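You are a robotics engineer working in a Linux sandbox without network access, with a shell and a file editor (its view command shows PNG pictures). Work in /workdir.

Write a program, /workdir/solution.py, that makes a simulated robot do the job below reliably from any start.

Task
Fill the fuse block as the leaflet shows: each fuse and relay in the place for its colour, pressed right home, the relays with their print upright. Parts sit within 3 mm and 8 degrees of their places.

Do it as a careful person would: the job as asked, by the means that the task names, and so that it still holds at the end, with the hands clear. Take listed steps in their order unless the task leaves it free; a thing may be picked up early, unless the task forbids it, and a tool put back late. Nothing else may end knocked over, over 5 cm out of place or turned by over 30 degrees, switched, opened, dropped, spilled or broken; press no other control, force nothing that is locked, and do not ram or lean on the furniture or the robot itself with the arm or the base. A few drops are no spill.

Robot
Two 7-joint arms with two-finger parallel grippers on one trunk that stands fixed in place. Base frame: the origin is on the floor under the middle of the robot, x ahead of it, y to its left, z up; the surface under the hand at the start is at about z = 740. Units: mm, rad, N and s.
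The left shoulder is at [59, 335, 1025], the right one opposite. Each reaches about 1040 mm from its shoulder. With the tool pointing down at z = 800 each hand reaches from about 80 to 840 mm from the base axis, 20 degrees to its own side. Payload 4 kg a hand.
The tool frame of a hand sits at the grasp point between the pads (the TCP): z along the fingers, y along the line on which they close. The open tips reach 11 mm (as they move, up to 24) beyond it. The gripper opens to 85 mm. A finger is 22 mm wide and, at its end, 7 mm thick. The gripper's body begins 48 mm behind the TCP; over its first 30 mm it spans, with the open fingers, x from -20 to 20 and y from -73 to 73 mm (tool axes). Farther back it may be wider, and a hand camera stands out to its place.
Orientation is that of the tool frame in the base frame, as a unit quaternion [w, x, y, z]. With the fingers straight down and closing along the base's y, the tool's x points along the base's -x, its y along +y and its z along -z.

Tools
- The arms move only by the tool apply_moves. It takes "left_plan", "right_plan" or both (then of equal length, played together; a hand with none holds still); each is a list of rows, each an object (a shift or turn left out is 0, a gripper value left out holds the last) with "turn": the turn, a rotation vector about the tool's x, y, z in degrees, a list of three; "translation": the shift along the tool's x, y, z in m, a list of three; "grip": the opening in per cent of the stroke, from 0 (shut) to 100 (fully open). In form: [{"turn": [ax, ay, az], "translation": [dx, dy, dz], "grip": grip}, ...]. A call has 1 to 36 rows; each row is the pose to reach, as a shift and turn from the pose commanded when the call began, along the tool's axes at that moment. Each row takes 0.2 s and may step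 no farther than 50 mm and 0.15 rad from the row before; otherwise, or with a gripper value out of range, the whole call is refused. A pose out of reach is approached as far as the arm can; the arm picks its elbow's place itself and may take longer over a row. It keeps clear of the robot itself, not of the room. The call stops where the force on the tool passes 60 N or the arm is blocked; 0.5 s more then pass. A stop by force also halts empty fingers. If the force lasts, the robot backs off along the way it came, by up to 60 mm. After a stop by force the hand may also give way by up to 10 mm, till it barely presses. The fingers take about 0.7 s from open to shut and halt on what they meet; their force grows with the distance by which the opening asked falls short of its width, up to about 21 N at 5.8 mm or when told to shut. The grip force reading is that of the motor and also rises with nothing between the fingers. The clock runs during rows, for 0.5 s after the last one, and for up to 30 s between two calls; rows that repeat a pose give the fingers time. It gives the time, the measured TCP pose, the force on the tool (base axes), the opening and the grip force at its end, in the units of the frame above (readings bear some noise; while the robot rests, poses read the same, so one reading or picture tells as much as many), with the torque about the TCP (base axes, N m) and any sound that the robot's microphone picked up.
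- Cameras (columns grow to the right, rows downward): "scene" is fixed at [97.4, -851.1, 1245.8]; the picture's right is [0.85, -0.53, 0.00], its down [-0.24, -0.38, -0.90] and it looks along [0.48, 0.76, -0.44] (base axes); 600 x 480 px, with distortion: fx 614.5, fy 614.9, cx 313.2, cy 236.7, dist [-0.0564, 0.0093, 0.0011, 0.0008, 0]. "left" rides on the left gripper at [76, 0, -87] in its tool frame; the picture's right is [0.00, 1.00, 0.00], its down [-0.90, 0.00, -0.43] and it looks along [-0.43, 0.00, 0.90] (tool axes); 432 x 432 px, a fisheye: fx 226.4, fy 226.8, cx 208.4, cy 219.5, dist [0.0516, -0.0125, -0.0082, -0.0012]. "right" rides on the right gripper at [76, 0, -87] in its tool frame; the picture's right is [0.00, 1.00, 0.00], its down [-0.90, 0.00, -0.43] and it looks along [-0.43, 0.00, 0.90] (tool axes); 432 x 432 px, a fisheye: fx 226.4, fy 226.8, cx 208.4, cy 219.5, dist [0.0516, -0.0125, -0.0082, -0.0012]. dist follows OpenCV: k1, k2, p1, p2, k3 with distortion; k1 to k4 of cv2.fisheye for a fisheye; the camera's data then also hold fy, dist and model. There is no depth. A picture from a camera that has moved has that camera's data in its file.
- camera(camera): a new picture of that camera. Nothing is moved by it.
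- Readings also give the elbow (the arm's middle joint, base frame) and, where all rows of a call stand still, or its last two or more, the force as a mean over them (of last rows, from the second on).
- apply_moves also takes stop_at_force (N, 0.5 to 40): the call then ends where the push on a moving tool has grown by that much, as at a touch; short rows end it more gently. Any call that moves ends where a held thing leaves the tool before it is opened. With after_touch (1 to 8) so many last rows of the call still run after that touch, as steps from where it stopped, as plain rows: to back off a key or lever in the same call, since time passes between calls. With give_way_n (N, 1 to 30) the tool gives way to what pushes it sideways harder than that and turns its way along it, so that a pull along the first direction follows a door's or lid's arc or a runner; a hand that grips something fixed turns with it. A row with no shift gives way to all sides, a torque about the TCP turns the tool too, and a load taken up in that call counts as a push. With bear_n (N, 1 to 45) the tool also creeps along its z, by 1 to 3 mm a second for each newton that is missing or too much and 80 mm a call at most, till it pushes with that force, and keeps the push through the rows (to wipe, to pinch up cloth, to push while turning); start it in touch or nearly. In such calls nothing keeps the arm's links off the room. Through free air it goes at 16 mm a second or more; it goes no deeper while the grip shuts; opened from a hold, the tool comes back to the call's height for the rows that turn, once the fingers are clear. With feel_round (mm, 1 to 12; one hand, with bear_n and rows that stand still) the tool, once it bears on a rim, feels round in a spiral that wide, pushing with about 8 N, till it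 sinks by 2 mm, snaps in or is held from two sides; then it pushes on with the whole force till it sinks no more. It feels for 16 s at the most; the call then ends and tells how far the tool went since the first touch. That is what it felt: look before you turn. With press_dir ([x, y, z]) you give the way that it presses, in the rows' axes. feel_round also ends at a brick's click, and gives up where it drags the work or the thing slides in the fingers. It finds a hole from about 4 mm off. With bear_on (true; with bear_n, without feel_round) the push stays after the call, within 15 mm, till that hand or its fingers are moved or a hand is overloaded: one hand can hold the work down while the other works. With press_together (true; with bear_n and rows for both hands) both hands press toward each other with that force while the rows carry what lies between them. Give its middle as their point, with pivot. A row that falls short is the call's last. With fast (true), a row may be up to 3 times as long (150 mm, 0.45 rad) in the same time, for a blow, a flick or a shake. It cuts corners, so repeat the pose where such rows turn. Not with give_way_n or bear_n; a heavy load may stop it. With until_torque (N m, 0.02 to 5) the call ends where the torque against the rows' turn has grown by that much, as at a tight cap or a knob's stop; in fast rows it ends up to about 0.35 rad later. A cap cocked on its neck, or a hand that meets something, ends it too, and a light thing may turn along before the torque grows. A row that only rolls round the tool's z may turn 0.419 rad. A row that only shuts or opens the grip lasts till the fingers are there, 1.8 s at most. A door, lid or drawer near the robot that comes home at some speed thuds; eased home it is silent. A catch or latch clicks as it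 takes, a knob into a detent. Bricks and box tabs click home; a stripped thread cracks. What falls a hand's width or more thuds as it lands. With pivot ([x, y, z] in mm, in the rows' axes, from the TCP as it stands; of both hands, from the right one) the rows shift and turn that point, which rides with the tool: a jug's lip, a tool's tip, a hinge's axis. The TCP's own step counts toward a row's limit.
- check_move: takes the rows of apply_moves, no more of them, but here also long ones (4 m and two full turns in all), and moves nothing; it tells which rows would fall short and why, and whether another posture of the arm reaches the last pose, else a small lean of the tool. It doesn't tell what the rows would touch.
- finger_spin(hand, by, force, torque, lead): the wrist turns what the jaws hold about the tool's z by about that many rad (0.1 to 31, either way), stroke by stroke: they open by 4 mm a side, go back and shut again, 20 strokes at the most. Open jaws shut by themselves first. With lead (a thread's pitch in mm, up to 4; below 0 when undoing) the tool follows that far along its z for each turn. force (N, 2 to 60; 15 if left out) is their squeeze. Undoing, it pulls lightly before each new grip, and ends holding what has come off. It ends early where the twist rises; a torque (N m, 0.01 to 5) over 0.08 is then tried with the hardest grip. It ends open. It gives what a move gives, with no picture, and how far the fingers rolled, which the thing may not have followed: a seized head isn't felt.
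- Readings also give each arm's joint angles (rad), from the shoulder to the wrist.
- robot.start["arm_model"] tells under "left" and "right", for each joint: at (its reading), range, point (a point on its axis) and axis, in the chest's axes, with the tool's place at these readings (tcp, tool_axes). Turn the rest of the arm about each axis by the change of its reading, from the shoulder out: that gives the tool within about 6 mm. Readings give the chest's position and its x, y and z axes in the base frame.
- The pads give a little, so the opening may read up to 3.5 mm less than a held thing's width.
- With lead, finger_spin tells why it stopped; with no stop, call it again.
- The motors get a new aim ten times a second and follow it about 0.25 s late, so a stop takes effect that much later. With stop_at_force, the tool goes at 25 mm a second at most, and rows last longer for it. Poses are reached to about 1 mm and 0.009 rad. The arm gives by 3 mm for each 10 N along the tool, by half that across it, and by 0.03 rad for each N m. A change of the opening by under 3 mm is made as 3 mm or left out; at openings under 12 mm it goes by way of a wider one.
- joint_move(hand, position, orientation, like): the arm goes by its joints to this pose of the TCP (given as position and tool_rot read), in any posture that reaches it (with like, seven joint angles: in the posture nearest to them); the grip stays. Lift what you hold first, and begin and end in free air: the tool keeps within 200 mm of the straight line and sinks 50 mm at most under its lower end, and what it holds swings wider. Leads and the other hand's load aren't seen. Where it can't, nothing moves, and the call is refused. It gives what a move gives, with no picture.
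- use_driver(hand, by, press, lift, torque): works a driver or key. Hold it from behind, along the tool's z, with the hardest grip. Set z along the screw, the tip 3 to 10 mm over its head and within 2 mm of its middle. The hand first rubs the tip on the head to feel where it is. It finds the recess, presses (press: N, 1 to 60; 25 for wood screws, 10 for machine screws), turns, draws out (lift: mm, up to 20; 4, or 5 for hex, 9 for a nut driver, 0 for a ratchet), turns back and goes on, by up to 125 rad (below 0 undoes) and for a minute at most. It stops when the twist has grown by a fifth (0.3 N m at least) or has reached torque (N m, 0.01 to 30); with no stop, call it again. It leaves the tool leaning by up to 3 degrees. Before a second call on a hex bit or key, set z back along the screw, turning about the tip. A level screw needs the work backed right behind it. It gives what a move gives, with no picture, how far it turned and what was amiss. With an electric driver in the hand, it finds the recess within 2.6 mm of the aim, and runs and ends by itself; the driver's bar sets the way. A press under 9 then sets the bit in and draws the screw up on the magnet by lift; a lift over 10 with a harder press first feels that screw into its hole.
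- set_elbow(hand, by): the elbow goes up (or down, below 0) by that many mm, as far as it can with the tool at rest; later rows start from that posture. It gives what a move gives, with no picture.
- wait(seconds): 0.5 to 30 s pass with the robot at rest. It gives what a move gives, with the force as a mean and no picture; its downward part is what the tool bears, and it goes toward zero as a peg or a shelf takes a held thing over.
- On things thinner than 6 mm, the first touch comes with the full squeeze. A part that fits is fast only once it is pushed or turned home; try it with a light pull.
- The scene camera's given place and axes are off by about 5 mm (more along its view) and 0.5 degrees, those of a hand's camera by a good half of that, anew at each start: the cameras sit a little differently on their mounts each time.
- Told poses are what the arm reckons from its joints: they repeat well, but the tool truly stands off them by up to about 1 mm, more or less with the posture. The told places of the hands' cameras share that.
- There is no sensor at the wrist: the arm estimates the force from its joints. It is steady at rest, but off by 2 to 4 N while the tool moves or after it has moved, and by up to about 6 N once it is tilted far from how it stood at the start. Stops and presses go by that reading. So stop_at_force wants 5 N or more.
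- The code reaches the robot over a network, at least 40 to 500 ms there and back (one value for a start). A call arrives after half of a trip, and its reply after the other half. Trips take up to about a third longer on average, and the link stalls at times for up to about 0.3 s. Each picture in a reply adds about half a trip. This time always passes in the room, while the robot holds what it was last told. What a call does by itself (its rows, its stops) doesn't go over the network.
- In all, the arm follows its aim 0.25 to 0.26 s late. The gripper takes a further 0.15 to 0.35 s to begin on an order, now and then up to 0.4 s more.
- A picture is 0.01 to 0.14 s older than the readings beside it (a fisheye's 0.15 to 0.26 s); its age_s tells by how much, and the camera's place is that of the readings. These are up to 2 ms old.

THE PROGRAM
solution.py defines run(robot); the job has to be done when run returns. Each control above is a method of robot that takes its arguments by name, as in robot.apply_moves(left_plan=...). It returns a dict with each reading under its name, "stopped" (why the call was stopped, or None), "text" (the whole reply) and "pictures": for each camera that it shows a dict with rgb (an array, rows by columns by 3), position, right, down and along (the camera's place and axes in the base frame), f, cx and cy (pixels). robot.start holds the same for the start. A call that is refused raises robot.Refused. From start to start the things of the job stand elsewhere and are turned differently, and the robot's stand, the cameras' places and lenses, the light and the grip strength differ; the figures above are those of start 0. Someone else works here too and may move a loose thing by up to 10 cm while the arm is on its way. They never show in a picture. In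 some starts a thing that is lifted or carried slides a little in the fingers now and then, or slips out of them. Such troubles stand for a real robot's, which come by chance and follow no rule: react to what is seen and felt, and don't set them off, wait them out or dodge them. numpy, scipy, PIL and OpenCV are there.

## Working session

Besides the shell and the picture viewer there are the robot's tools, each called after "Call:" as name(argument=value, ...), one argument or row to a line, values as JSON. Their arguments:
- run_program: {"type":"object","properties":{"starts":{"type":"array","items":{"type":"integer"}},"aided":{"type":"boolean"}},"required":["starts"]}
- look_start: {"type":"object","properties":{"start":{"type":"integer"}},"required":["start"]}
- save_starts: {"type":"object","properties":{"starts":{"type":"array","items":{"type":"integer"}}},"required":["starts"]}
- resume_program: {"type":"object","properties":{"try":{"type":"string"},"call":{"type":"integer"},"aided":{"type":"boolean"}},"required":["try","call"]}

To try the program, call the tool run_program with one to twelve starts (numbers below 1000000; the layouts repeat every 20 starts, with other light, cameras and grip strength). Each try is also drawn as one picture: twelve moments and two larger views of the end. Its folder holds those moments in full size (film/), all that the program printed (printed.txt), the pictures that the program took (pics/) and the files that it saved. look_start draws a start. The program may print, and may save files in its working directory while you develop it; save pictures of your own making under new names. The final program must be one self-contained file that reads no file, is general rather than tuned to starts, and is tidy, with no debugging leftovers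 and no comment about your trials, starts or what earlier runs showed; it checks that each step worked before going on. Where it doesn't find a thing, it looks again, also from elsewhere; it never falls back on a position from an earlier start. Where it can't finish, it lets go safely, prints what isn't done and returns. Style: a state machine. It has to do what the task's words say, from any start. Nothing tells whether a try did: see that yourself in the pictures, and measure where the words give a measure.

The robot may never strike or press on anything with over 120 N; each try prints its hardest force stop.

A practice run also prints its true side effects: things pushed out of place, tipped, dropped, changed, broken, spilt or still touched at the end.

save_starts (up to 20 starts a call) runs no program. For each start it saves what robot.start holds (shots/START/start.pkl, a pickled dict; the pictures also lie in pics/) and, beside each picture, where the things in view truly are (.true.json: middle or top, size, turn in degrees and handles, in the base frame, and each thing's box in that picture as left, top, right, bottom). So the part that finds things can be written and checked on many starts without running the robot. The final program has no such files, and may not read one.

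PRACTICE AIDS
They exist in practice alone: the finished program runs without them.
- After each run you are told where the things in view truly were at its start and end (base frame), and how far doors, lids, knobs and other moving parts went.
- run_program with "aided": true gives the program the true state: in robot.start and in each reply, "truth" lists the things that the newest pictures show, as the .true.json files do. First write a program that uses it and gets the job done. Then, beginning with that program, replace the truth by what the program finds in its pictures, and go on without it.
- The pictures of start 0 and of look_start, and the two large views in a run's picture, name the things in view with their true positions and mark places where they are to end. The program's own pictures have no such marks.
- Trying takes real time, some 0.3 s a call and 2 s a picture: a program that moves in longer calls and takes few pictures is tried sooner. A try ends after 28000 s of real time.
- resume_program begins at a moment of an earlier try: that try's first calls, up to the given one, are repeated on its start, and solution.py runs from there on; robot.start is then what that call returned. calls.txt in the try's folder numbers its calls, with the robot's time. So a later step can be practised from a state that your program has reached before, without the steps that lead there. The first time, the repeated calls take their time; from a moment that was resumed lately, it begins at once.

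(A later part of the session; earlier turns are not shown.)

```bash
cd /workdir && ls -la && wc -l src/*.py
```

```text
total 156
drwxr-xr-x  8 agent agent  4096 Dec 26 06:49 .
drwxr-xr-x 22 root  root   4096 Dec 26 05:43 ..
-rw-r--r--  1 agent agent  3063 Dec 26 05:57 ba0.py
-rw-r--r--  1 agent agent  9853 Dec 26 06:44 calib.pkl
-rw-r--r--  1 agent agent  2456 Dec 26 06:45 dev.py
-rw-r--r--  1 agent agent  1187 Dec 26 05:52 e1.py
-rw-r--r--  1 agent agent  1661 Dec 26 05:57 e2.py
-rw-r--r--  1 agent agent   743 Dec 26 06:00 e3.py
-rw-r--r--  1 agent agent  2169 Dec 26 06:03 e4.py
-rw-r--r--  1 agent agent  1396 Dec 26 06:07 e5.py
-rw-r--r--  1 agent agent  1594 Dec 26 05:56 geo.py
-rw-r--r--  1 agent agent  3367 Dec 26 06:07 lib0.py
-rw-r--r--  1 agent agent   860 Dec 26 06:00 mont.py
drwxr-xr-x  2 agent agent  4096 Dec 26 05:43 pics
-rw-r--r--  1 agent agent  1847 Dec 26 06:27 rec.py
drwxr-xr-x 32 agent agent  4096 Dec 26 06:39 runs
drwxr-xr-x 22 agent agent  4096 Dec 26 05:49 shots
-rw-r--r--  1 agent agent 25954 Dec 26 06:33 solution.py
drwxr-xr-x  2 agent agent  4096 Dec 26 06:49 src
drwxr-xr-x  3 agent agent  4096 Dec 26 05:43 start0
-rw-r--r--  1 agent agent   330 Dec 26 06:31 t1.py
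-rw-r--r--  1 agent agent   372 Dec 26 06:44 t2.py
-rw-r--r--  1 agent agent   842 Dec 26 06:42 t3.py
-rw-r--r--  1 agent agent   644 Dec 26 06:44 t4.py
-rw-r--r--  1 agent agent  1923 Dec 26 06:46 t5.py
-rw-r--r--  1 agent agent  1009 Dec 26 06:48 t6.py
-rw-r--r--  1 agent agent  2953 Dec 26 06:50 t7.py
-rw-r--r--  1 agent agent   730 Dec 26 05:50 truth.py
drwxr-xr-x  2 agent agent  4096 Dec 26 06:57 v
-rw-r--r--  1 agent agent  1528 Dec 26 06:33 x1.py
  370 src/p1_base.py
  133 src/p2_block.py
  314 src/p3_vision.py
  817 total
```

```bash
cd /workdir && cat src/p1_base.py
```

```text
"""Fill a fuse block as its leaflet shows, with two arms and their hand cameras.

Lengths are in mm, forces in N, angles in degrees (joint angles in rad).
"""
import itertools
import math

import cv2
import numpy as np
from scipy import ndimage
from scipy.optimize import least_squares, linear_sum_assignment
from scipy.spatial.transform import Rotation

HANDS = ("left", "right")
OTHER = {"left": "right", "right": "left"}
UP = np.array([0.0, 0.0, 1.0])
NOMINAL_TABLE = 740.0


class Trouble(Exception):
    """A step did not work out as planned."""


# ------------------------------------------------------------------ geometry

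def about(axis, degrees):
    """Rotation matrix about the x, y or z axis."""
    c, s = math.cos(math.radians(degrees)), math.sin(math.radians(degrees))
    i, j = {"x": (1, 2), "y": (2, 0), "z": (0, 1)}[axis]
    rot = np.eye(3)
    rot[i, i], rot[i, j], rot[j, i], rot[j, j] = c, -s, s, c
    return rot


def from_rotvec(vector):
    return cv2.Rodrigues(np.asarray(vector, float))[0]


def to_rotvec(rot):
    return Rotation.from_matrix(rot).as_rotvec()


def heading(vector):
    return math.degrees(math.atan2(vector[1], vector[0]))


def wrap(degrees, period=360.0):
    return (degrees + period / 2) % period - period / 2


def level(degrees):
    """Level unit vector with this heading."""
    return about("z", degrees)[:, 0]


def downward(camera_heading):
    """Tool orientation with the fingers down and the camera standing out toward this heading."""
    return about("z", camera_heading) @ np.diag([1.0, -1.0, -1.0])


class Pose:
    """A place and an orientation; pose * other chains them, pose(points) carries points along."""

    def __init__(self, pos=(0, 0, 0), rot=None):
        self.pos = np.array(pos, float)
        self.rot = np.eye(3) if rot is None else np.array(rot, float)

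    def __call__(self, points):
        return np.asarray(points, float) @ self.rot.T + self.pos

    def __mul__(self, other):
        return Pose(self(other.pos), self.rot @ other.rot)

    def inverse(self):
        return Pose(-self.rot.T @ self.pos, self.rot.T)

    def local(self, points):
        return (np.asarray(points, float) - self.pos) @ self.rot

    def shifted(self, shift):
        return Pose(self.pos + shift, self.rot)

    def at_height(self, z):
        return Pose([self.pos[0], self.pos[1], z], self.rot)

    def nudged(self, step):
        """Moved along and turned about its own axes by six numbers (mm, degrees)."""
        return self * Pose(step[:3], from_rotvec(np.radians(step[3:])))


def corners(box):
    """The eight corners of a box given as ((x0, x1), (y0, y1), (z0, z1))."""
    return np.array(list(itertools.product(*box)), float)


# ------------------------------------------------------------------ gripper

STROKE = 85.0


def tip_reach(opening):
    """How far the fingertips reach beyond the TCP at this opening."""
    return math.sqrt(57.2 ** 2 - (opening / 2 - 5.3) ** 2) - 33.3


def finger_boxes(opening):
    """Pads, their backs and the links of both fingers, in the tool frame."""
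    half, tip = opening / 2, tip_reach(opening)
    one = [((-11, 11), (half, half + 7.5), (tip - 38, tip)),
           ((-8, 8), (half, half + 14), (tip - 38, tip - 5)),
           ((-19, 19), (half - 1, half + 18), (tip - 50, tip - 38)),
           ((-14, 14), (half, half + 34), (tip - 56, tip - 38))]
    return one + [(x, (-y[1], -y[0]), z) for x, y, z in one]


# ------------------------------------------------------------------ pictures

class View:
    """A hand camera's picture, with the tool's pose and the camera's place on the tool."""

    def __init__(self, picture, arm):
        self.rgb = np.ascontiguousarray(picture["rgb"])
        self.focal = np.array([picture["f"], picture.get("fy", picture["f"])], float)
        self.centre = np.array([picture["cx"], picture["cy"]], float)
        self.dist = np.array(picture["dist"], float)
        axes = np.array([picture["right"], picture["down"], picture["along"]], float).T
        self.told = Pose(picture["position"], Rotation.from_matrix(axes).as_matrix())
        self.hand, self.tool, self.opening = arm.hand, arm.pose, arm.opening
        self.correct(arm.mount_error)

    def correct(self, mount_error):
        """Take the camera's mounting error into account and mark what the gripper hides."""
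        self.camera = self.told.nudged(mount_error)
        rows, columns = self.rgb.shape[:2]
        hidden = np.zeros((rows, columns), np.uint8)
        half, tip = self.opening / 2, tip_reach(self.opening)
        body = [((-20, 20), (-40, 40), (-75, -47))]
        for side in (-1, 1):
            body += [((-20, 20), sorted((side * near, side * far)), (-75, tip - depth))
                     for near, far, depth in ((half - 3, half + 40, 50), (min(half, 25) - 3, 75, 62))]
        for box in finger_boxes(self.opening) + body:
            points = corners(box)
            points = np.vstack([(a + b) / 2 for a in points for b in points])
            outline = cv2.convexHull(np.round(self.project(self.tool(points))).astype(np.int32))
            cv2.fillConvexPoly(hidden, outline, 1)
        v, u = np.mgrid[:rows, :columns]
        hidden[np.hypot(u - self.centre[0], v - self.centre[1]) > 1.12 * self.focal[0]] = 1
        self.clear = 1 - cv2.dilate(hidden, np.ones((5, 5), np.uint8))

    def project(self, points, camera=None):
        """Pixel places of points given in the base frame."""
        local = (camera or self.camera).local(points)
        radius = np.hypot(local[..., 0], local[..., 1]) + 1e-9
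        angle = np.minimum(np.arctan2(radius, local[..., 2]), 1.6)
        scale = angle * np.polyval([*self.dist[::-1], 1.0], angle ** 2) / radius
        return local[..., :2] * scale[..., None] * self.focal + self.centre

    def rays(self, pixels):
        """Unit directions, in the base frame, in which these pixels look."""
        flat = (np.asarray(pixels, float) - self.centre) / self.focal
        bent = np.hypot(flat[..., 0], flat[..., 1]) + 1e-9
        angle = bent.copy()
        for _ in range(6):
            angle = bent / np.polyval([*self.dist[::-1], 1.0], angle ** 2)
        local = np.concatenate([flat * (np.sin(angle) / bent)[..., None], np.cos(angle)[..., None]], -1)
        return local @ self.camera.rot.T

    def on_height(self, pixels, z):
        """Where these pixels' rays meet the level plane at height z."""
        rays = self.rays(pixels)
        return self.camera.pos + rays * ((z - self.camera.pos[2]) / np.minimum(rays[..., 2:], -1e-3))

    def sample(self, points, image=None):
        """The image's values at a grid of points, and whether the gripper leaves each in sight."""
        places = self.project(points).astype(np.float32)
        image = self.rgb if image is None else image
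        values = cv2.remap(image, places, None, cv2.INTER_LINEAR)
        return values, cv2.remap(self.clear, places, None, cv2.INTER_NEAREST) > 0


def plane_grid(pose, x_range, y_range, step):
    """Points of a pose's xy plane; rows run along its x, columns along its y."""
    x = np.arange(x_range[0], x_range[1] + step / 2, step)
    y = np.arange(y_range[0], y_range[1] + step / 2, step)
    return pose.pos + x[:, None, None] * pose.rot[:, 0] + y[None, :, None] * pose.rot[:, 1]


# ------------------------------------------------------------------ arms

EASY_STRETCH = 700.0
FULL_STRETCH = 724.0


class Chain:
    """An arm's kinematics, used to choose postures with the elbow up and in line with the hand."""

    def __init__(self, model, chest):
        self.at = np.array(model["at"])
        self.limit = np.array(model["range"])
        self.points = chest(model["point"])
        self.axes = np.array(model["axis"]) @ chest.rot.T
        self.tool = chest * Pose(model["tcp"], Rotation.from_matrix(np.array(model["tool_axes"]).T).as_matrix())
        self.shoulder = self.points[1]
        self.wrist_length = np.linalg.norm(self.tool.pos - self.points[5])

    def forward(self, angles):
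        """The tool's pose at these joint angles, and its Jacobian (mm and rad for each rad)."""
        carry, points, axes = Pose(), [], []
        for point, axis, turn in zip(self.points, self.axes, angles - self.at):
            points.append(carry(point))
            axes.append(carry.rot @ axis)
            rot = from_rotvec(axis * turn)
            carry = carry * Pose(point - rot @ point, rot)
        tool = carry * self.tool
        return tool, np.vstack([np.cross(axes, tool.pos - np.array(points)).T, np.array(axes).T])

    def stretch(self, pose):
        """Distance from the shoulder to the wrist with the tool at this pose."""
        return np.linalg.norm(pose.pos - pose.rot[:, 2] * self.wrist_length - self.shoulder)

    def within_reach(self, pose):
        """This pose, drawn level toward the shoulder as far as is needed to reach it with ease."""
        toward = level(heading(self.shoulder - pose.pos))
        return next((pose.shifted(toward * way) for way in range(0, 400, 10)
                     if self.stretch(pose.shifted(toward * way)) < EASY_STRETCH), pose)

    def posture(self, pose, now):
        """Joint angles that reach the pose, clear of the joints' ends and near to now; None if none do."""
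        wrist = pose.pos - pose.rot[:, 2] * self.wrist_length - self.shoulder
        swing = math.atan2(wrist[1], wrist[0]) * np.sign(self.axes[0][2])
        margin = np.array([0.3, 0.3, 0.3, 0.1, 0.3, 0.2, 0.3])
        low, high = self.limit[:, 0] + margin, self.limit[:, 1] - margin
        weight = np.array([1, 1, 1, 300, 300, 300.0])
        best, best_cost = None, math.inf
        for forearm, roll in itertools.product((0.0, -1.3, 1.3), (-2.0, 0.0, 2.0)):
            angles = np.array([swing, 0.7, 0.0, 1.5, forearm, 1.0, roll])
            for _ in range(25):
                tool, jacobian = self.forward(angles)
                miss = np.r_[pose.pos - tool.pos, to_rotvec(pose.rot @ tool.rot.T)] * weight
                excess = np.clip(angles, low, high) - angles
                rows = np.vstack([jacobian * weight[:, None], np.diag(60.0 * (excess != 0)),
                                  5 * np.eye(7)[2], 2 * np.eye(7)])
                step = np.linalg.lstsq(rows, np.r_[miss, 60 * excess, -5 * angles[2], np.zeros(7)], rcond=None)[0]
                angles = angles + step / max(1.0, np.abs(step).max() / 0.6)
                if np.abs(step).max() < 0.003:
                    break
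            if np.linalg.norm(miss) < 4 and np.abs(excess).max() < 0.1 and angles[5] > 0:
                cost = 4 * abs(angles[2]) + abs(angles[4]) + 0.15 * np.abs(angles - now).sum()
                if cost < best_cost:
                    best, best_cost = angles, cost
            if best_cost < 1.2:
                break
        return best


class Arm:
    """One arm with its gripper and camera. It keeps track of the commanded pose, which rows start from."""

    def __init__(self, robot, hand, readings):
        self.robot, self.hand, self.readings = robot, hand, readings
        chest = Pose(readings["chest position"], np.array(readings["chest axes"]).T)
        self.chain = Chain(readings["arm_model"][hand], chest)
        self.mount_error = np.zeros(6)
        self.aim = self.pose

    @property
    def pose(self):
        w, x, y, z = self.readings[self.hand + "_tool_rot"]
        return Pose(self.readings[self.hand + "_position"], Rotation.from_quat([x, y, z, w]).as_matrix())

    @property
    def opening(self):
        return self.readings[self.hand + "_opening"]

    @property
    def angles(self):
        return np.array(self.readings[self.hand + "_joint angles"])

    def _play(self, poses, opening=None, **options):
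        """Send these poses as one call's rows and return the reply."""
        rows = []
        for pose in poses:
            step = self.aim.inverse() * pose
            rows.append({"translation": (step.pos / 1000).tolist(), "turn": np.degrees(to_rotvec(step.rot)).tolist()})
            if opening is not None:
                rows[-1]["grip"] = float(np.clip(100 * opening / STROKE, 0, 100))
        reply = self.robot.apply_moves(**{self.hand + "_plan": rows}, **options)
        self.readings.update(reply)
        if not reply["stopped"]:
            self.aim = poses[-1]
        elif "measured" in reply["stopped"]:
            self.aim = self.pose
        else:
            self.aim = Pose(self.pose.pos, poses[-1].rot)
        return reply

    def _line(self, start, goal, step):
        turn = to_rotvec(start.rot.T @ goal.rot)
        count = max(1, math.ceil(np.linalg.norm(goal.pos - start.pos) / step), math.ceil(np.linalg.norm(turn) / 0.12))
        return [Pose(start.pos + (goal.pos - start.pos) * k / count, start.rot @ from_rotvec(turn * k / count))
                for k in range(1, count + 1)]

    def move(self, *goals, opening=None, step=40.0):
        """Go through free air, straight from goal to goal, and come to rest."""
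        for _ in range(2):
            poses = []
            for goal in goals:
                poses += self._line(poses[-1] if poses else self.aim, goal, step)
            poses.append(poses[-1])
            for first in range(0, len(poses), 36):
                reply = self._play(poses[first:first + 36], opening)
                if reply["stopped"]:
                    raise Trouble(f"the {self.hand} arm was stopped: {reply['stopped']}")
            if np.linalg.norm(self.pose.pos - goals[-1].pos) < 3.5:
                return
            self.aim, goals = self.pose, goals[-1:]
        raise Trouble(f"the {self.hand} arm fell short of its goal")

    def touch(self, goal, force=6.0, step=4.0):
        """Go straight toward the goal till the force has grown by so much; tell whether it did."""
        poses = self._line(self.aim, goal, step)
        for first in range(0, len(poses), 36):
            if self._play(poses[first:first + 36], stop_at_force=force)["stopped"]:
                return True
        return False

    def grip(self, opening):
        """Drive the fingers to this opening and return the one that they reach."""
        self._play([self.aim], opening)
        return self.opening

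    def posture(self, goal):
        like = self.chain.posture(goal, self.angles)
        if like is None:
            raise Trouble(f"the {self.hand} arm has no posture for {np.round(goal.pos)}")
        return like

    def go(self, goal, cruise, front, opening=None):
        """Go to a pose over the things on the table.

        A mere shift is made in a straight line. For a turn or a new posture the arm rises to the
        height cruise, draws back to x = front, clear of the leaflet, and goes by its joints.
        """
        def drawn_back(pose):
            return self.chain.within_reach(Pose([min(pose.pos[0], front), pose.pos[1], max(pose.pos[2], cruise)], pose.rot))

        turn = np.linalg.norm(to_rotvec(self.aim.rot.T @ goal.rot))
        if turn > 0.35 or np.abs(self.posture(goal) - self.angles)[[2, 4, 6]].max() > 1.3:
            if self.aim.pos[2] < cruise - 5 or self.aim.pos[0] > front + 5:
                self.move(drawn_back(self.aim))
            self.travel(drawn_back(goal))
        if np.linalg.norm(self.aim.pos - goal.pos) > 0.5 or (opening is not None and abs(opening - self.opening) > 3):
            self.move(goal, opening=opening)

    def travel(self, goal):
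        """Go by the joints to a pose in free air, into the posture that keeps the elbow in line."""
        like = self.posture(goal)
        x, y, z, w = Rotation.from_matrix(goal.rot).as_quat()
        try:
            reply = self.robot.joint_move(hand=self.hand, position=goal.pos.tolist(),
                                          orientation=[float(w), float(x), float(y), float(z)], like=like.tolist())
        except self.robot.Refused as refusal:
            raise Trouble(f"the {self.hand} arm can't travel to {np.round(goal.pos)}: {refusal}") from refusal
        self.readings.update(reply)
        self.aim = self.pose if reply["stopped"] else goal
        if reply["stopped"]:
            raise Trouble(f"the {self.hand} arm was stopped: {reply['stopped']}")

    def look(self):
        return View(self.robot.camera(camera=self.hand)["pictures"][self.hand], self)
```

```bash
cd /workdir && cat src/p2_block.py
```

```text
# ------------------------------------------------------------------ the block

# The block's frame lies in its top face, midway between the rows, with x toward the far row.
BLOCK_HEIGHT = 34.0
BLOCK_TOP = ((-64, 56), (-140, 140))
SOCKETS = [(kind, np.array([x, y, 0.0])) for x in (-29, 29)
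           for kind, columns in (("fuse", (118, 87, 56, 25, -6)), ("relay", (-56, -110))) for y in columns]
SLOTS = {"fuse": [(-8.1, 0, 9.4, 2.2), (8.1, 0, 9.4, 2.2)],
         "relay": [(0, -8.4, 7.6, 2.2), (0, 8.4, 7.6, 2.2), (-8.4, 0, 7.6, 2.2), (8.4, 0, 2.2, 7.6)]}
SOCKET_SIZE = {"fuse": (33.0, 13.6), "relay": (32.0, 32.0)}


def draw_block(points):
    """Brightness of the empty block's top at these points of its frame."""
    x, y = points[..., 0], points[..., 1]
    image = np.full(x.shape, 55, np.float32)

    def paint(at_x, at_y, size_x, size_y, value):
        image[(np.abs(x - at_x) < size_x / 2) & (np.abs(y - at_y) < size_y / 2)] = value

    for kind, (at_x, at_y, _) in SOCKETS:
        size = np.array(SOCKET_SIZE[kind])
        paint(at_x, at_y, *size, 150)
        paint(at_x, at_y, *(size - 1), 90)
        paint(at_x - 25, at_y, 7, 27, 130)
        for dx, dy, size_x, size_y in SLOTS[kind]:
            paint(at_x + dx, at_y + dy, size_x + 1.2, size_y + 1.2, 130)
            paint(at_x + dx, at_y + dy, size_x, size_y, 15)
    return image


def block_template(pose, x_range, y_range, step, blur):
    fine = 5
    pad = step * (fine - 1) / fine / 2
    image = draw_block(plane_grid(pose, np.add(x_range, (-pad, pad)), np.add(y_range, (-pad, pad)), step / fine))
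    image = cv2.resize(image, None, fx=1 / fine, fy=1 / fine, interpolation=cv2.INTER_AREA)
    return cv2.GaussianBlur(image, (0, 0), blur)


SOCKET_TEMPLATES = {kind: block_template(Pose(middle), *np.outer(np.ceil(np.array(SOCKET_SIZE[kind]) / 2) + 2, (-1, 1)), 0.5, 0.3)
                    for kind, middle in SOCKETS[4:6]}


def grey(image):
    return np.asarray(image, np.float32).mean(-1)


def peak(scores):
    """Place (row, column) of the highest score, to a fraction of a cell, and that score."""
    row, column = np.unravel_index(np.argmax(scores), scores.shape)
    if not (0 < row < scores.shape[0] - 1 and 0 < column < scores.shape[1] - 1):
        return np.array([row, column], float), -1.0
    shift = [(a - c) / (2 * (a - 2 * b + c) - 1e-9)
             for a, b, c in (scores[row - 1:row + 2, column], scores[row, column - 1:column + 2])]
    return np.array([row, column]) + shift, float(scores[row, column])


def find_block(views, table):
    """Rough pose of the block, from the pattern of its sockets; None if it isn't seen."""
    step, best, best_score = 2.0, None, 0.3

    def detail(image):
        image = np.log(image + 20)
        return np.clip(image - cv2.GaussianBlur(image, (0, 0), 5), -0.25, 0.25)

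    points = plane_grid(Pose([0, 0, table + BLOCK_HEIGHT]), (150, 950), (-600, 600), step)
    maps = []
    for view in views:
        image, seen = view.sample(points)
        maps.append(detail(grey(image)) * cv2.erode(seen.astype(np.uint8), np.ones((5, 5))))
        maps[-1][::2, ::2] += 0.02
    upright = detail(block_template(Pose(), (-170, 170), (-170, 170), step, 0.8))
    middle = upright.shape[0] // 2
    for yaw in range(-30, 31, 3):
        extent = np.abs(corners(((-58, 58), (-134, 134), (0,))) @ about("z", yaw).T).max(0)[:2] // step
        rows, columns = (slice(middle - int(half), middle + int(half) + 1) for half in extent)
        turned = cv2.warpAffine(upright, cv2.getRotationMatrix2D((middle, middle), yaw, 1), upright.shape)
        template = turned[rows, columns]
        for image in maps:
            place, score = peak(cv2.matchTemplate(image, template, cv2.TM_CCOEFF_NORMED))
            if score > best_score:
                best, best_score = Pose(points[0, 0] + [*(place + extent) * step, 0], about("z", yaw)), score
    return best


def sight_sockets(view, block, empty, reach):
    """The pixels at which this view shows the middles of the empty sockets, by socket number."""
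    step, found = 0.5, {}
    for number in empty:
        kind, middle = SOCKETS[number]
        half_x, half_y = np.ceil(np.array(SOCKET_SIZE[kind]) / 2) + 2
        spot = block * Pose(middle)
        distance = np.linalg.norm(spot.pos - view.camera.pos)
        if view.camera.pos[2] - spot.pos[2] < 0.55 * distance:
            continue
        image, seen = view.sample(plane_grid(spot, (-half_x - reach, half_x + reach),
                                             (-half_y - reach, half_y + reach), step))
        border = int(reach / step)
        if not seen[border:-border, border:-border].all():
            continue
        blur = 0.9 * distance / view.focal[0] / step
        template = cv2.GaussianBlur(SOCKET_TEMPLATES[kind], (0, 0), blur)
        place, score = peak(cv2.matchTemplate(grey(image), template, cv2.TM_CCOEFF_NORMED))
        if score > 0.7:
            found[number] = view.project(spot([*(place * step - reach), 0]))
    return found


def fit_block(views, block, empty, mount_error=None, reach=4.0):
    """The block's place and turn on its level, from its empty sockets; None if too few are seen.

    With mount_error, the camera's mounting error is fitted too, and returned along with the pose.
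    """
    sights = [(view, sight_sockets(view, block, empty, reach)) for view in views]
    sights = [(view, np.array([SOCKETS[n][1] for n in found]), np.array(list(found.values())))
              for view, found in sights if found]
    if sum(len(pixels) for _, _, pixels in sights) < (2 if mount_error is None else 20):
        return None

    def placed(values):
        return block.nudged([values[0], values[1], 0, 0, 0, values[2]])

    def misses(values):
        pose, own = placed(values), values[3:]
        terms = [(view.project(pose(points), view.told.nudged(own) if len(own) else None) - pixels).ravel()
                 for view, points, pixels in sights]
        return np.concatenate(terms + [own * np.repeat([0.1, 1.0], len(own) // 2)])

    start = np.zeros(3) if mount_error is None else np.r_[np.zeros(3), mount_error]
    fit = least_squares(misses, start, loss="soft_l1", f_scale=0.5, diff_step=None, x_scale=1.0)
    return placed(fit.x) if mount_error is None else (placed(fit.x), fit.x[3:])
```

```bash
cd /workdir && cat src/p3_vision.py
```

```text
# ------------------------------------------------------------------ colours and edges

FUSE_HUES = {"yellow": 50.0, "green": 135.0, "orange": 22.0, "red": 0.0, "blue": 220.0}
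RELAY_COLOURS = ("grey", "white")
TABLE_COLOUR = np.float32([1.06, 1.0, 0.88])


def kind_of(colour):
    return "relay" if colour in RELAY_COLOURS else "fuse"


def ramp(values, start, end):
    """0 at start, 1 at end and beyond."""
    return np.clip((values - start) / (end - start), 0, 1)


def blurred(image, sigma):
    return cv2.GaussianBlur(image, (0, 0), sigma)


def tint_of(colours):
    """Red and blue against green, as logarithms."""
    logs = np.log(np.asarray(colours, np.float32) + 2)
    return logs[..., ::2] - logs[..., 1:2]


def table_tint(views, block):
    """The tint that the bare table has in these views, all of one camera."""
    points = plane_grid(block * Pose([0, 0, -BLOCK_HEIGHT]), (-210, -90), (-400, 400), 5.0)
    return np.median(np.vstack([tint_of(values[seen]) for values, seen in (view.sample(points) for view in views)]), 0)


class Sight:
    """What a view shows: how like each colour every pixel is, and which way its edges run."""

    def __init__(self, view, tint):
        self.view = view
        image = view.rgb.astype(np.float32)
        self.balanced = self._balance(blurred(image, 0.6), tint)
        self.likeness = {name: values * view.clear for name, values in self._likeness().items()}
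        sharp = self._edges(image) * view.clear[..., None]
        self.edges = (blurred(sharp, 0.7), 2 * blurred(sharp, 1.8))

    def _balance(self, image, tint):
        """The picture in the light that falls on the table nearby."""
        table = (np.linalg.norm(tint_of(image) - tint, axis=-1) < 0.07) & (self.view.clear > 0)
        usual = np.exp([tint[0], 0, tint[1]]) * (np.median(image[table, 1]) if table.sum() > 500 else 130.0)
        weight = (table & (image[..., 1] > 0.5 * usual[1])).astype(np.float32)[..., None]
        small = blurred(cv2.resize(np.dstack([image * weight, weight]), None, fx=0.25, fy=0.25,
                                   interpolation=cv2.INTER_AREA), 5)
        light = (small[..., :3] + 0.02 * usual) / (small[..., 3:] + 0.02)
        return image / cv2.resize(light.astype(np.float32), image.shape[1::-1]) * TABLE_COLOUR

    def _likeness(self):
        hue, saturation, value = cv2.split(cv2.cvtColor(self.balanced, cv2.COLOR_RGB2HSV))
        lit = ramp(value, 0.12, 0.25)

        def near(wanted, spread):
            return ramp(np.abs(wrap(hue - wanted)), 1.6 * spread, spread)

        like = {name: near(FUSE_HUES[name], spread) * ramp(saturation, least, least + 0.15) * lit
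                for name, spread, least in (("yellow", 8, 0.33), ("green", 25, 0.2), ("red", 8, 0.25), ("blue", 20, 0.2))}
        like["orange"] = near(FUSE_HUES["orange"], 8) * ramp(saturation + 0.3 * value, 0.8, 0.95) * ramp(value, 0.3, 0.5)
        like["wood"] = near(27, 9) * ramp(saturation, 0.2, 0.3) * (1 - like["orange"])
        like["metal"] = ramp(saturation, 0.14, 0.08)
        like["grey"] = ramp(saturation, 0.13, 0.07) * ramp(value, 0.25, 0.45) * ramp(value, 1.25, 1.05)
        like["white"] = ramp(saturation, 0.17, 0.11) * ramp(value, 1.05, 1.2)
        like["dark"] = ramp(value, 0.7, 0.45)
        return like

    @staticmethod
    def _edges(image):
        """Edge strength against its surroundings, as a vector at twice the gradient's angle."""
        bright = image.mean(-1, keepdims=True)
        channels = blurred(2.5 * image - 1.5 * bright, 0.6) / (blurred(bright, 3)[..., None] + 15)
        dx, dy = (cv2.Scharr(channels, cv2.CV_32F, *order) / 32 for order in ((1, 0), (0, 1)))
        energy = (dx * dx + dy * dy).mean(-1)
        doubled = np.dstack([(dx * dx - dy * dy).mean(-1), 2 * (dx * dy).mean(-1)])
        return doubled / np.sqrt((energy + 1e-8) * (blurred(energy, 2.5) + 0.015 ** 2))[..., None]

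    def pick(self, image, pixels):
        return cv2.remap(image, pixels.astype(np.float32), None, cv2.INTER_LINEAR)

    def shows(self, point, slant=1.0):
        """Whether the point is in plain sight, at no more than this slant from below the camera."""
        way = point - self.view.camera.pos
        return math.hypot(*way[:2]) < -slant * way[2] and bool(self.view.sample(point[None, None])[1][0, 0])


# ------------------------------------------------------------------ models

class Model:
    """A thing made of boxes. The first is its body, which has its colour and hides what lies behind it."""

    def __init__(self, boxes, spacing=3.0, pins=()):
        self.boxes = [np.array(box, float) for box in (*boxes, *pins)]
        self.body = self.boxes[0]
        samples = []
        for box in self.boxes:
            for axis in np.flatnonzero(box[:, 1] > box[:, 0]):
                count = math.ceil(np.ptp(box[axis]) / spacing)
                marks = [sorted(set(ends)) for ends in box]
                marks[axis] = np.linspace(*box[axis], 2 * count + 1)[1::2]
                samples += [(*point, *np.eye(3)[axis] * np.ptp(box[axis]) / count) for point in itertools.product(*marks)]
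        samples = np.unique(np.round(samples, 2), axis=0).astype(np.float32)
        self.points, self.along = samples[:, :3], samples[:, 3:]
        self.lengths = np.linalg.norm(self.along, axis=1)
        self.inside = corners([low + (high - low) * np.array([0.12, 0.5, 0.88]) for low, high in self.body])
        self.metal = np.array([np.mean(pin, 1) + (0, 0, shift) for pin in pins for shift in (-1, 3)]).reshape(-1, 3)

    def hidden(self, points, eyes, box=None):
        """For each eye and point (in the model's frame), whether the box stands between them."""
        box = (self.body if box is None else box) + (0.3, -0.3)
        if (box[:, 1] <= box[:, 0]).any():
            return np.zeros((len(eyes), len(points)), bool)
        way = eyes[:, None].astype(np.float32) - points + 1e-6
        low, high = ((box[:, end] - points).astype(np.float32) / way for end in (0, 1))
        return np.minimum(low, high).max(-1).clip(0) < np.maximum(low, high).min(-1)

    def evidence(self, colour, sights, places, rots, coarse=False):
        """For many poses at once: the length of edge found, the length in sight, and how well the colours fit."""
        count, edge_count = len(places), len(self.points)
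        own = np.vstack([self.points, self.points + self.along / 4, self.inside, self.metal])
        world = places[:, None] + own @ rots.transpose(0, 2, 1)
        found, shown, paint, metal = np.zeros((4, count))
        for sight in sights:
            camera = sight.view.camera.pos
            pixels = sight.view.project(world).astype(np.float32)
            starts, ends, inside, pins = np.split(pixels, np.cumsum([edge_count, edge_count, len(self.inside)]), 1)
            eyes = np.einsum("nji,nj->ni", rots, camera - places)
            du, dv = (ends - starts).transpose(2, 0, 1)
            squared = du * du + dv * dv + 1e-6
            edges = sight.pick(sight.edges[coarse], starts)
            weight = np.sqrt(squared) * ~self.hidden(self.points, eyes) * sight.pick(sight.view.clear, starts)
            weight *= 4 * np.linalg.norm(eyes, axis=1, keepdims=True) / sight.view.focal[0]
            found += (weight * (edges[..., 0] * (dv * dv - du * du) - edges[..., 1] * 2 * du * dv) / squared).sum(1)
            shown += weight.sum(1)
            paint += sight.pick(sight.likeness[colour], inside).mean(1)
            if len(self.metal):
                metal += ((sight.pick(sight.likeness["metal"], pins) - 0.4) * ~self.hidden(self.metal, eyes)).mean(1)
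        return np.array([found, shown, paint, metal]) / len(sights)

    def score(self, colour, sights, places, rots, coarse=False):
        found, shown, paint, metal = self.evidence(colour, sights, places, rots, coarse)
        return (found - 0.25 * shown) / (2 * np.ptp(self.body, 1).sum()) + paint + 0.15 * metal


def plates(middles, z_range):
    """Flat pins, each given as its middle's x and y and its sizes along them."""
    return [((x - size_x / 2, x + size_x / 2), (y - size_y / 2, y + size_y / 2), z_range)
            for x, y, size_x, size_y in middles]


# A part's frame lies in the middle of its body, with z toward the pins. In its socket x points to the far row.
PARTS = {"fuse": Model([((-14.5, 14.5), (-4, 4), (-10.8, 10.8))],
                       pins=plates([(-8.1, 0, 8, 0), (8.1, 0, 8, 0)], (10.8, 23.3))),
         "relay": Model([((-14, 14), (-14, 14), (-12.6, 12.6))],
                        pins=plates([(0, -8.4, 6.3, 0), (0, 8.4, 6.3, 0), (-8.4, 0, 6.3, 0), (8.4, 0, 0, 6.3)], (12.6, 24.4)))}
STANDS = [Model([((-length, length), (-26, 26), (0, 21))]
                + [((-length, length), (y, y), (21, 21)) for y in rails], spacing=6.0)
          for length, rails in ((92, (-13, -3.3, 3.3, 13)), (62, (-12.5, 12.5)))]


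def climb(score, pose, steps, rounds=14):
    """The best pose near this one and its score, by trying ever finer shifts and turns.

    Each of the steps is a shift (mm) and a turn (degrees) in the base frame, about the pose's own place.
    """
    random = np.random.default_rng(0)
    steps = np.asarray(steps, float)
    tries, size, best = 12 * len(steps), 1.0, -math.inf
    for _ in range(rounds):
        amounts = random.normal(size=(tries, len(steps))) * (random.random((tries, len(steps))) < 0.6)
        amounts[0] = 0
        moves = size * amounts @ steps
        places = pose.pos + moves[:, :3]
        rots = Rotation.from_rotvec(moves[:, 3:], degrees=True).as_matrix() @ pose.rot
        scores = score(places, rots)
        top = int(np.argmax(scores))
        pose, best = Pose(places[top], rots[top]), scores[top]
        size *= 0.6 if top == 0 else 0.9
    return pose, float(best)


SLIDING = np.diag([1.5, 1.5, 0, 0, 0, 4.0])[[0, 1, 5]]
FREE = np.diag([1.0, 1.0, 1.5, 5.0, 5.0, 3.0])


def nearest_sights(sights, point, count=6):
    """The sights that show this point best."""
    showing = [sight for sight in sights if sight.shows(point, 1.1)]
    return sorted(showing, key=lambda sight: np.linalg.norm(sight.view.camera.pos - point))[:count]


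def likeness_from_above(sights, points, colours):
    """Mean likeness to each colour on a level grid, over the sights that look steeply onto it."""
    total = np.zeros((*points.shape[:2], len(colours)), np.float32)
    weights = np.full(points.shape[:2], 0.3, np.float32)
    for sight in sights:
        camera = sight.view.camera.pos
        radius = camera[2] - points[0, 0, 2]
        weight = ramp(np.hypot(*(points - camera)[..., :2].transpose(2, 0, 1)), 1.1 * radius, 0.7 * radius)
        if not weight.any():
            continue
        window = ndimage.find_objects((weight > 0).astype(int))[0]
        pixels = sight.view.project(points[window])
        weight = weight[window] * sight.pick(sight.view.clear, pixels)
        weights[window] += weight
        total[window] += weight[..., None] * np.dstack([sight.pick(sight.likeness[name], pixels) for name in colours])
    return total / weights[..., None]


def find_stands(sights, area):
    """Model and pose of each wooden stand in an area, a level grid on the table at a 2 mm step."""
    wood = likeness_from_above(sights, area + (0, 0, 14), ["wood"])[..., 0] - 0.35
    guesses = []
    for model, yaw in itertools.product(STANDS, range(0, 180, 6)):
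        local = np.abs(Pose(rot=about("z", yaw)).local(plane_grid(Pose(), (-112, 112), (-112, 112), 2.0)))
        outside = (local[..., :2] - model.body[:2, 1]).max(-1)
        kernel = np.select([outside < 0, outside < 12], [1 / (outside < 0).sum(), -0.4 / (outside < 0).sum()])
        fit = cv2.filter2D(wood, -1, kernel.astype(np.float32), borderType=cv2.BORDER_REPLICATE)
        for cell in np.argwhere((fit > 0.25) & (fit == cv2.dilate(fit, np.ones((25, 25))))):
            guesses.append((fit[tuple(cell)] * model.body[0, 1] ** 0.3, model, Pose(area[tuple(cell)], about("z", yaw))))
    stands = []
    for _, model, pose in sorted(guesses, key=lambda guess: -guess[0]):
        if any(box_distance(other.local(pose(model.inside * (0.6, 0, 1))), taken.body).min() < 5 for taken, other in stands):
            continue
        seeing = nearest_sights(sights, pose.pos, 8)
        for coarse in (True, False) if seeing else ():
            pose, _ = climb(lambda places, rots: model.score("wood", seeing, places, rots, coarse), pose,
                            SLIDING * (1, 1, 1, 1, 1, 0.3) * (1.5 if coarse else 0.5), 8)
        stands.append((model, pose))
    return stands


def box_distance(points, box):
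    """Distance of points from a box, below zero inside it."""
    box = np.asarray(box, float)
    beyond = np.abs(points - box.mean(1)) - np.ptp(box, 1) / 2
    return np.linalg.norm(beyond.clip(0), axis=-1) + beyond.max(-1).clip(None, 0)


# ------------------------------------------------------------------ loose parts

PINS_DOWN = np.diag([1.0, -1.0, -1.0])
PINS_AHEAD = np.array([[0.0, 0, 1], [1, 0, 0], [0, 1, 0]])
# The ways in which a part can rest: its orientation, the turn after which it looks the same, and its least height.
ATTITUDES = {"fuse": [(about("y", 3) @ PINS_AHEAD, 360, 4.3), (PINS_DOWN, 180, 23.3),
                      (PINS_AHEAD @ about("z", 90), 360, 14.5)],
             "relay": [(PINS_AHEAD, 360, 14.0), (PINS_DOWN, 90, 24.4), (np.eye(3), 90, 12.6)]}


class Part:
    """A loose fuse or relay, as last seen."""

    def __init__(self, colour, pose, score=0.0):
        self.colour, self.kind, self.pose, self.score = colour, kind_of(colour), pose, score
        self.model = PARTS[self.kind]

    @property
    def pins(self):
        return self.pose.rot[:, 2]


def fit_part(colour, sights, place, table, spread=6.0):
    """The part of this colour that lies about here, in whatever attitude."""
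    kind = kind_of(colour)
    model, guesses = PARTS[kind], []
    shifts = np.linspace(-spread, spread, 2 * round(spread / 3) + 1)
    for attitude, period, least in ATTITUDES[kind]:
        heights = table + least + np.arange(0, 50, 4.5)
        heights = heights[(heights > place[2] - 8 - model.body[1, 1]) & (heights < place[2] + 9)][:4]
        if not len(heights):
            continue
        poses = [(place[0] + x, place[1] + y, z, yaw)
                 for x, y, z, yaw in itertools.product(shifts, shifts, heights, range(0, period, 15))]
        places, yaws = np.array(poses)[:, :3], np.array(poses)[:, 3]
        rots = Rotation.from_euler("z", yaws[:, None], degrees=True).as_matrix() @ attitude
        scores = model.score(colour, sights[:4], places, rots, coarse=True)
        for sector in range(0, period, 90):
            top = np.argmax(np.where((yaws >= sector) & (yaws < sector + 90), scores, -math.inf))
            guesses.append((scores[top], Pose(places[top], rots[top]), table + least))
    guesses = sorted(guesses, key=lambda guess: -guess[0])[:5]
    return max((refine_part(Part(colour, pose), sights, lowest) for _, pose, lowest in guesses),
               key=lambda part: part.score)


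def refine_part(part, sights, lowest):
    """The same part, fitted closely. It may lean or lie raised where the pictures clearly say so."""
    resting = part.pose.rot[2]

    def score(places, rots, coarse=False):
        lean = np.degrees(np.arccos((rots[:, 2] @ resting).clip(-1, 1)))
        return (part.model.score(part.colour, sights, places, rots, coarse) - 0.002 * lean
                - 0.05 * (lowest - places[:, 2]).clip(0) - 0.01 * (places[:, 2] - lowest).clip(0, 3))

    pose, _ = climb(lambda places, rots: score(places, rots, True), part.pose, FREE * 1.3, 5)
    return Part(part.colour, *climb(score, pose, FREE * 0.7, 10))


def colour_spots(sights, area, wanted_area, colours):
    """Places in space over an area (a level grid on the table, at a 2 mm step) that look like each colour."""
    heights = np.arange(4, 62, 7)
    volume = np.array([blurred(likeness_from_above(sights, area + (0, 0, z), colours), 3.5).reshape(*area.shape[:2], -1)
                       for z in heights]) * wanted_area[..., None]
    spots = []
    for index, colour in enumerate(colours):
        like, layer = volume[..., index].max(0), volume[..., index].argmax(0)
        cells = np.argwhere((like > 0.22) & (like == cv2.dilate(like, np.ones((15, 15)))))
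        for row, column in sorted(cells, key=lambda cell: -like[tuple(cell)])[:5]:
            spots.append((colour, area[row, column] + (0, 0, heights[layer[row, column]]), like[row, column]))
    return spots
```

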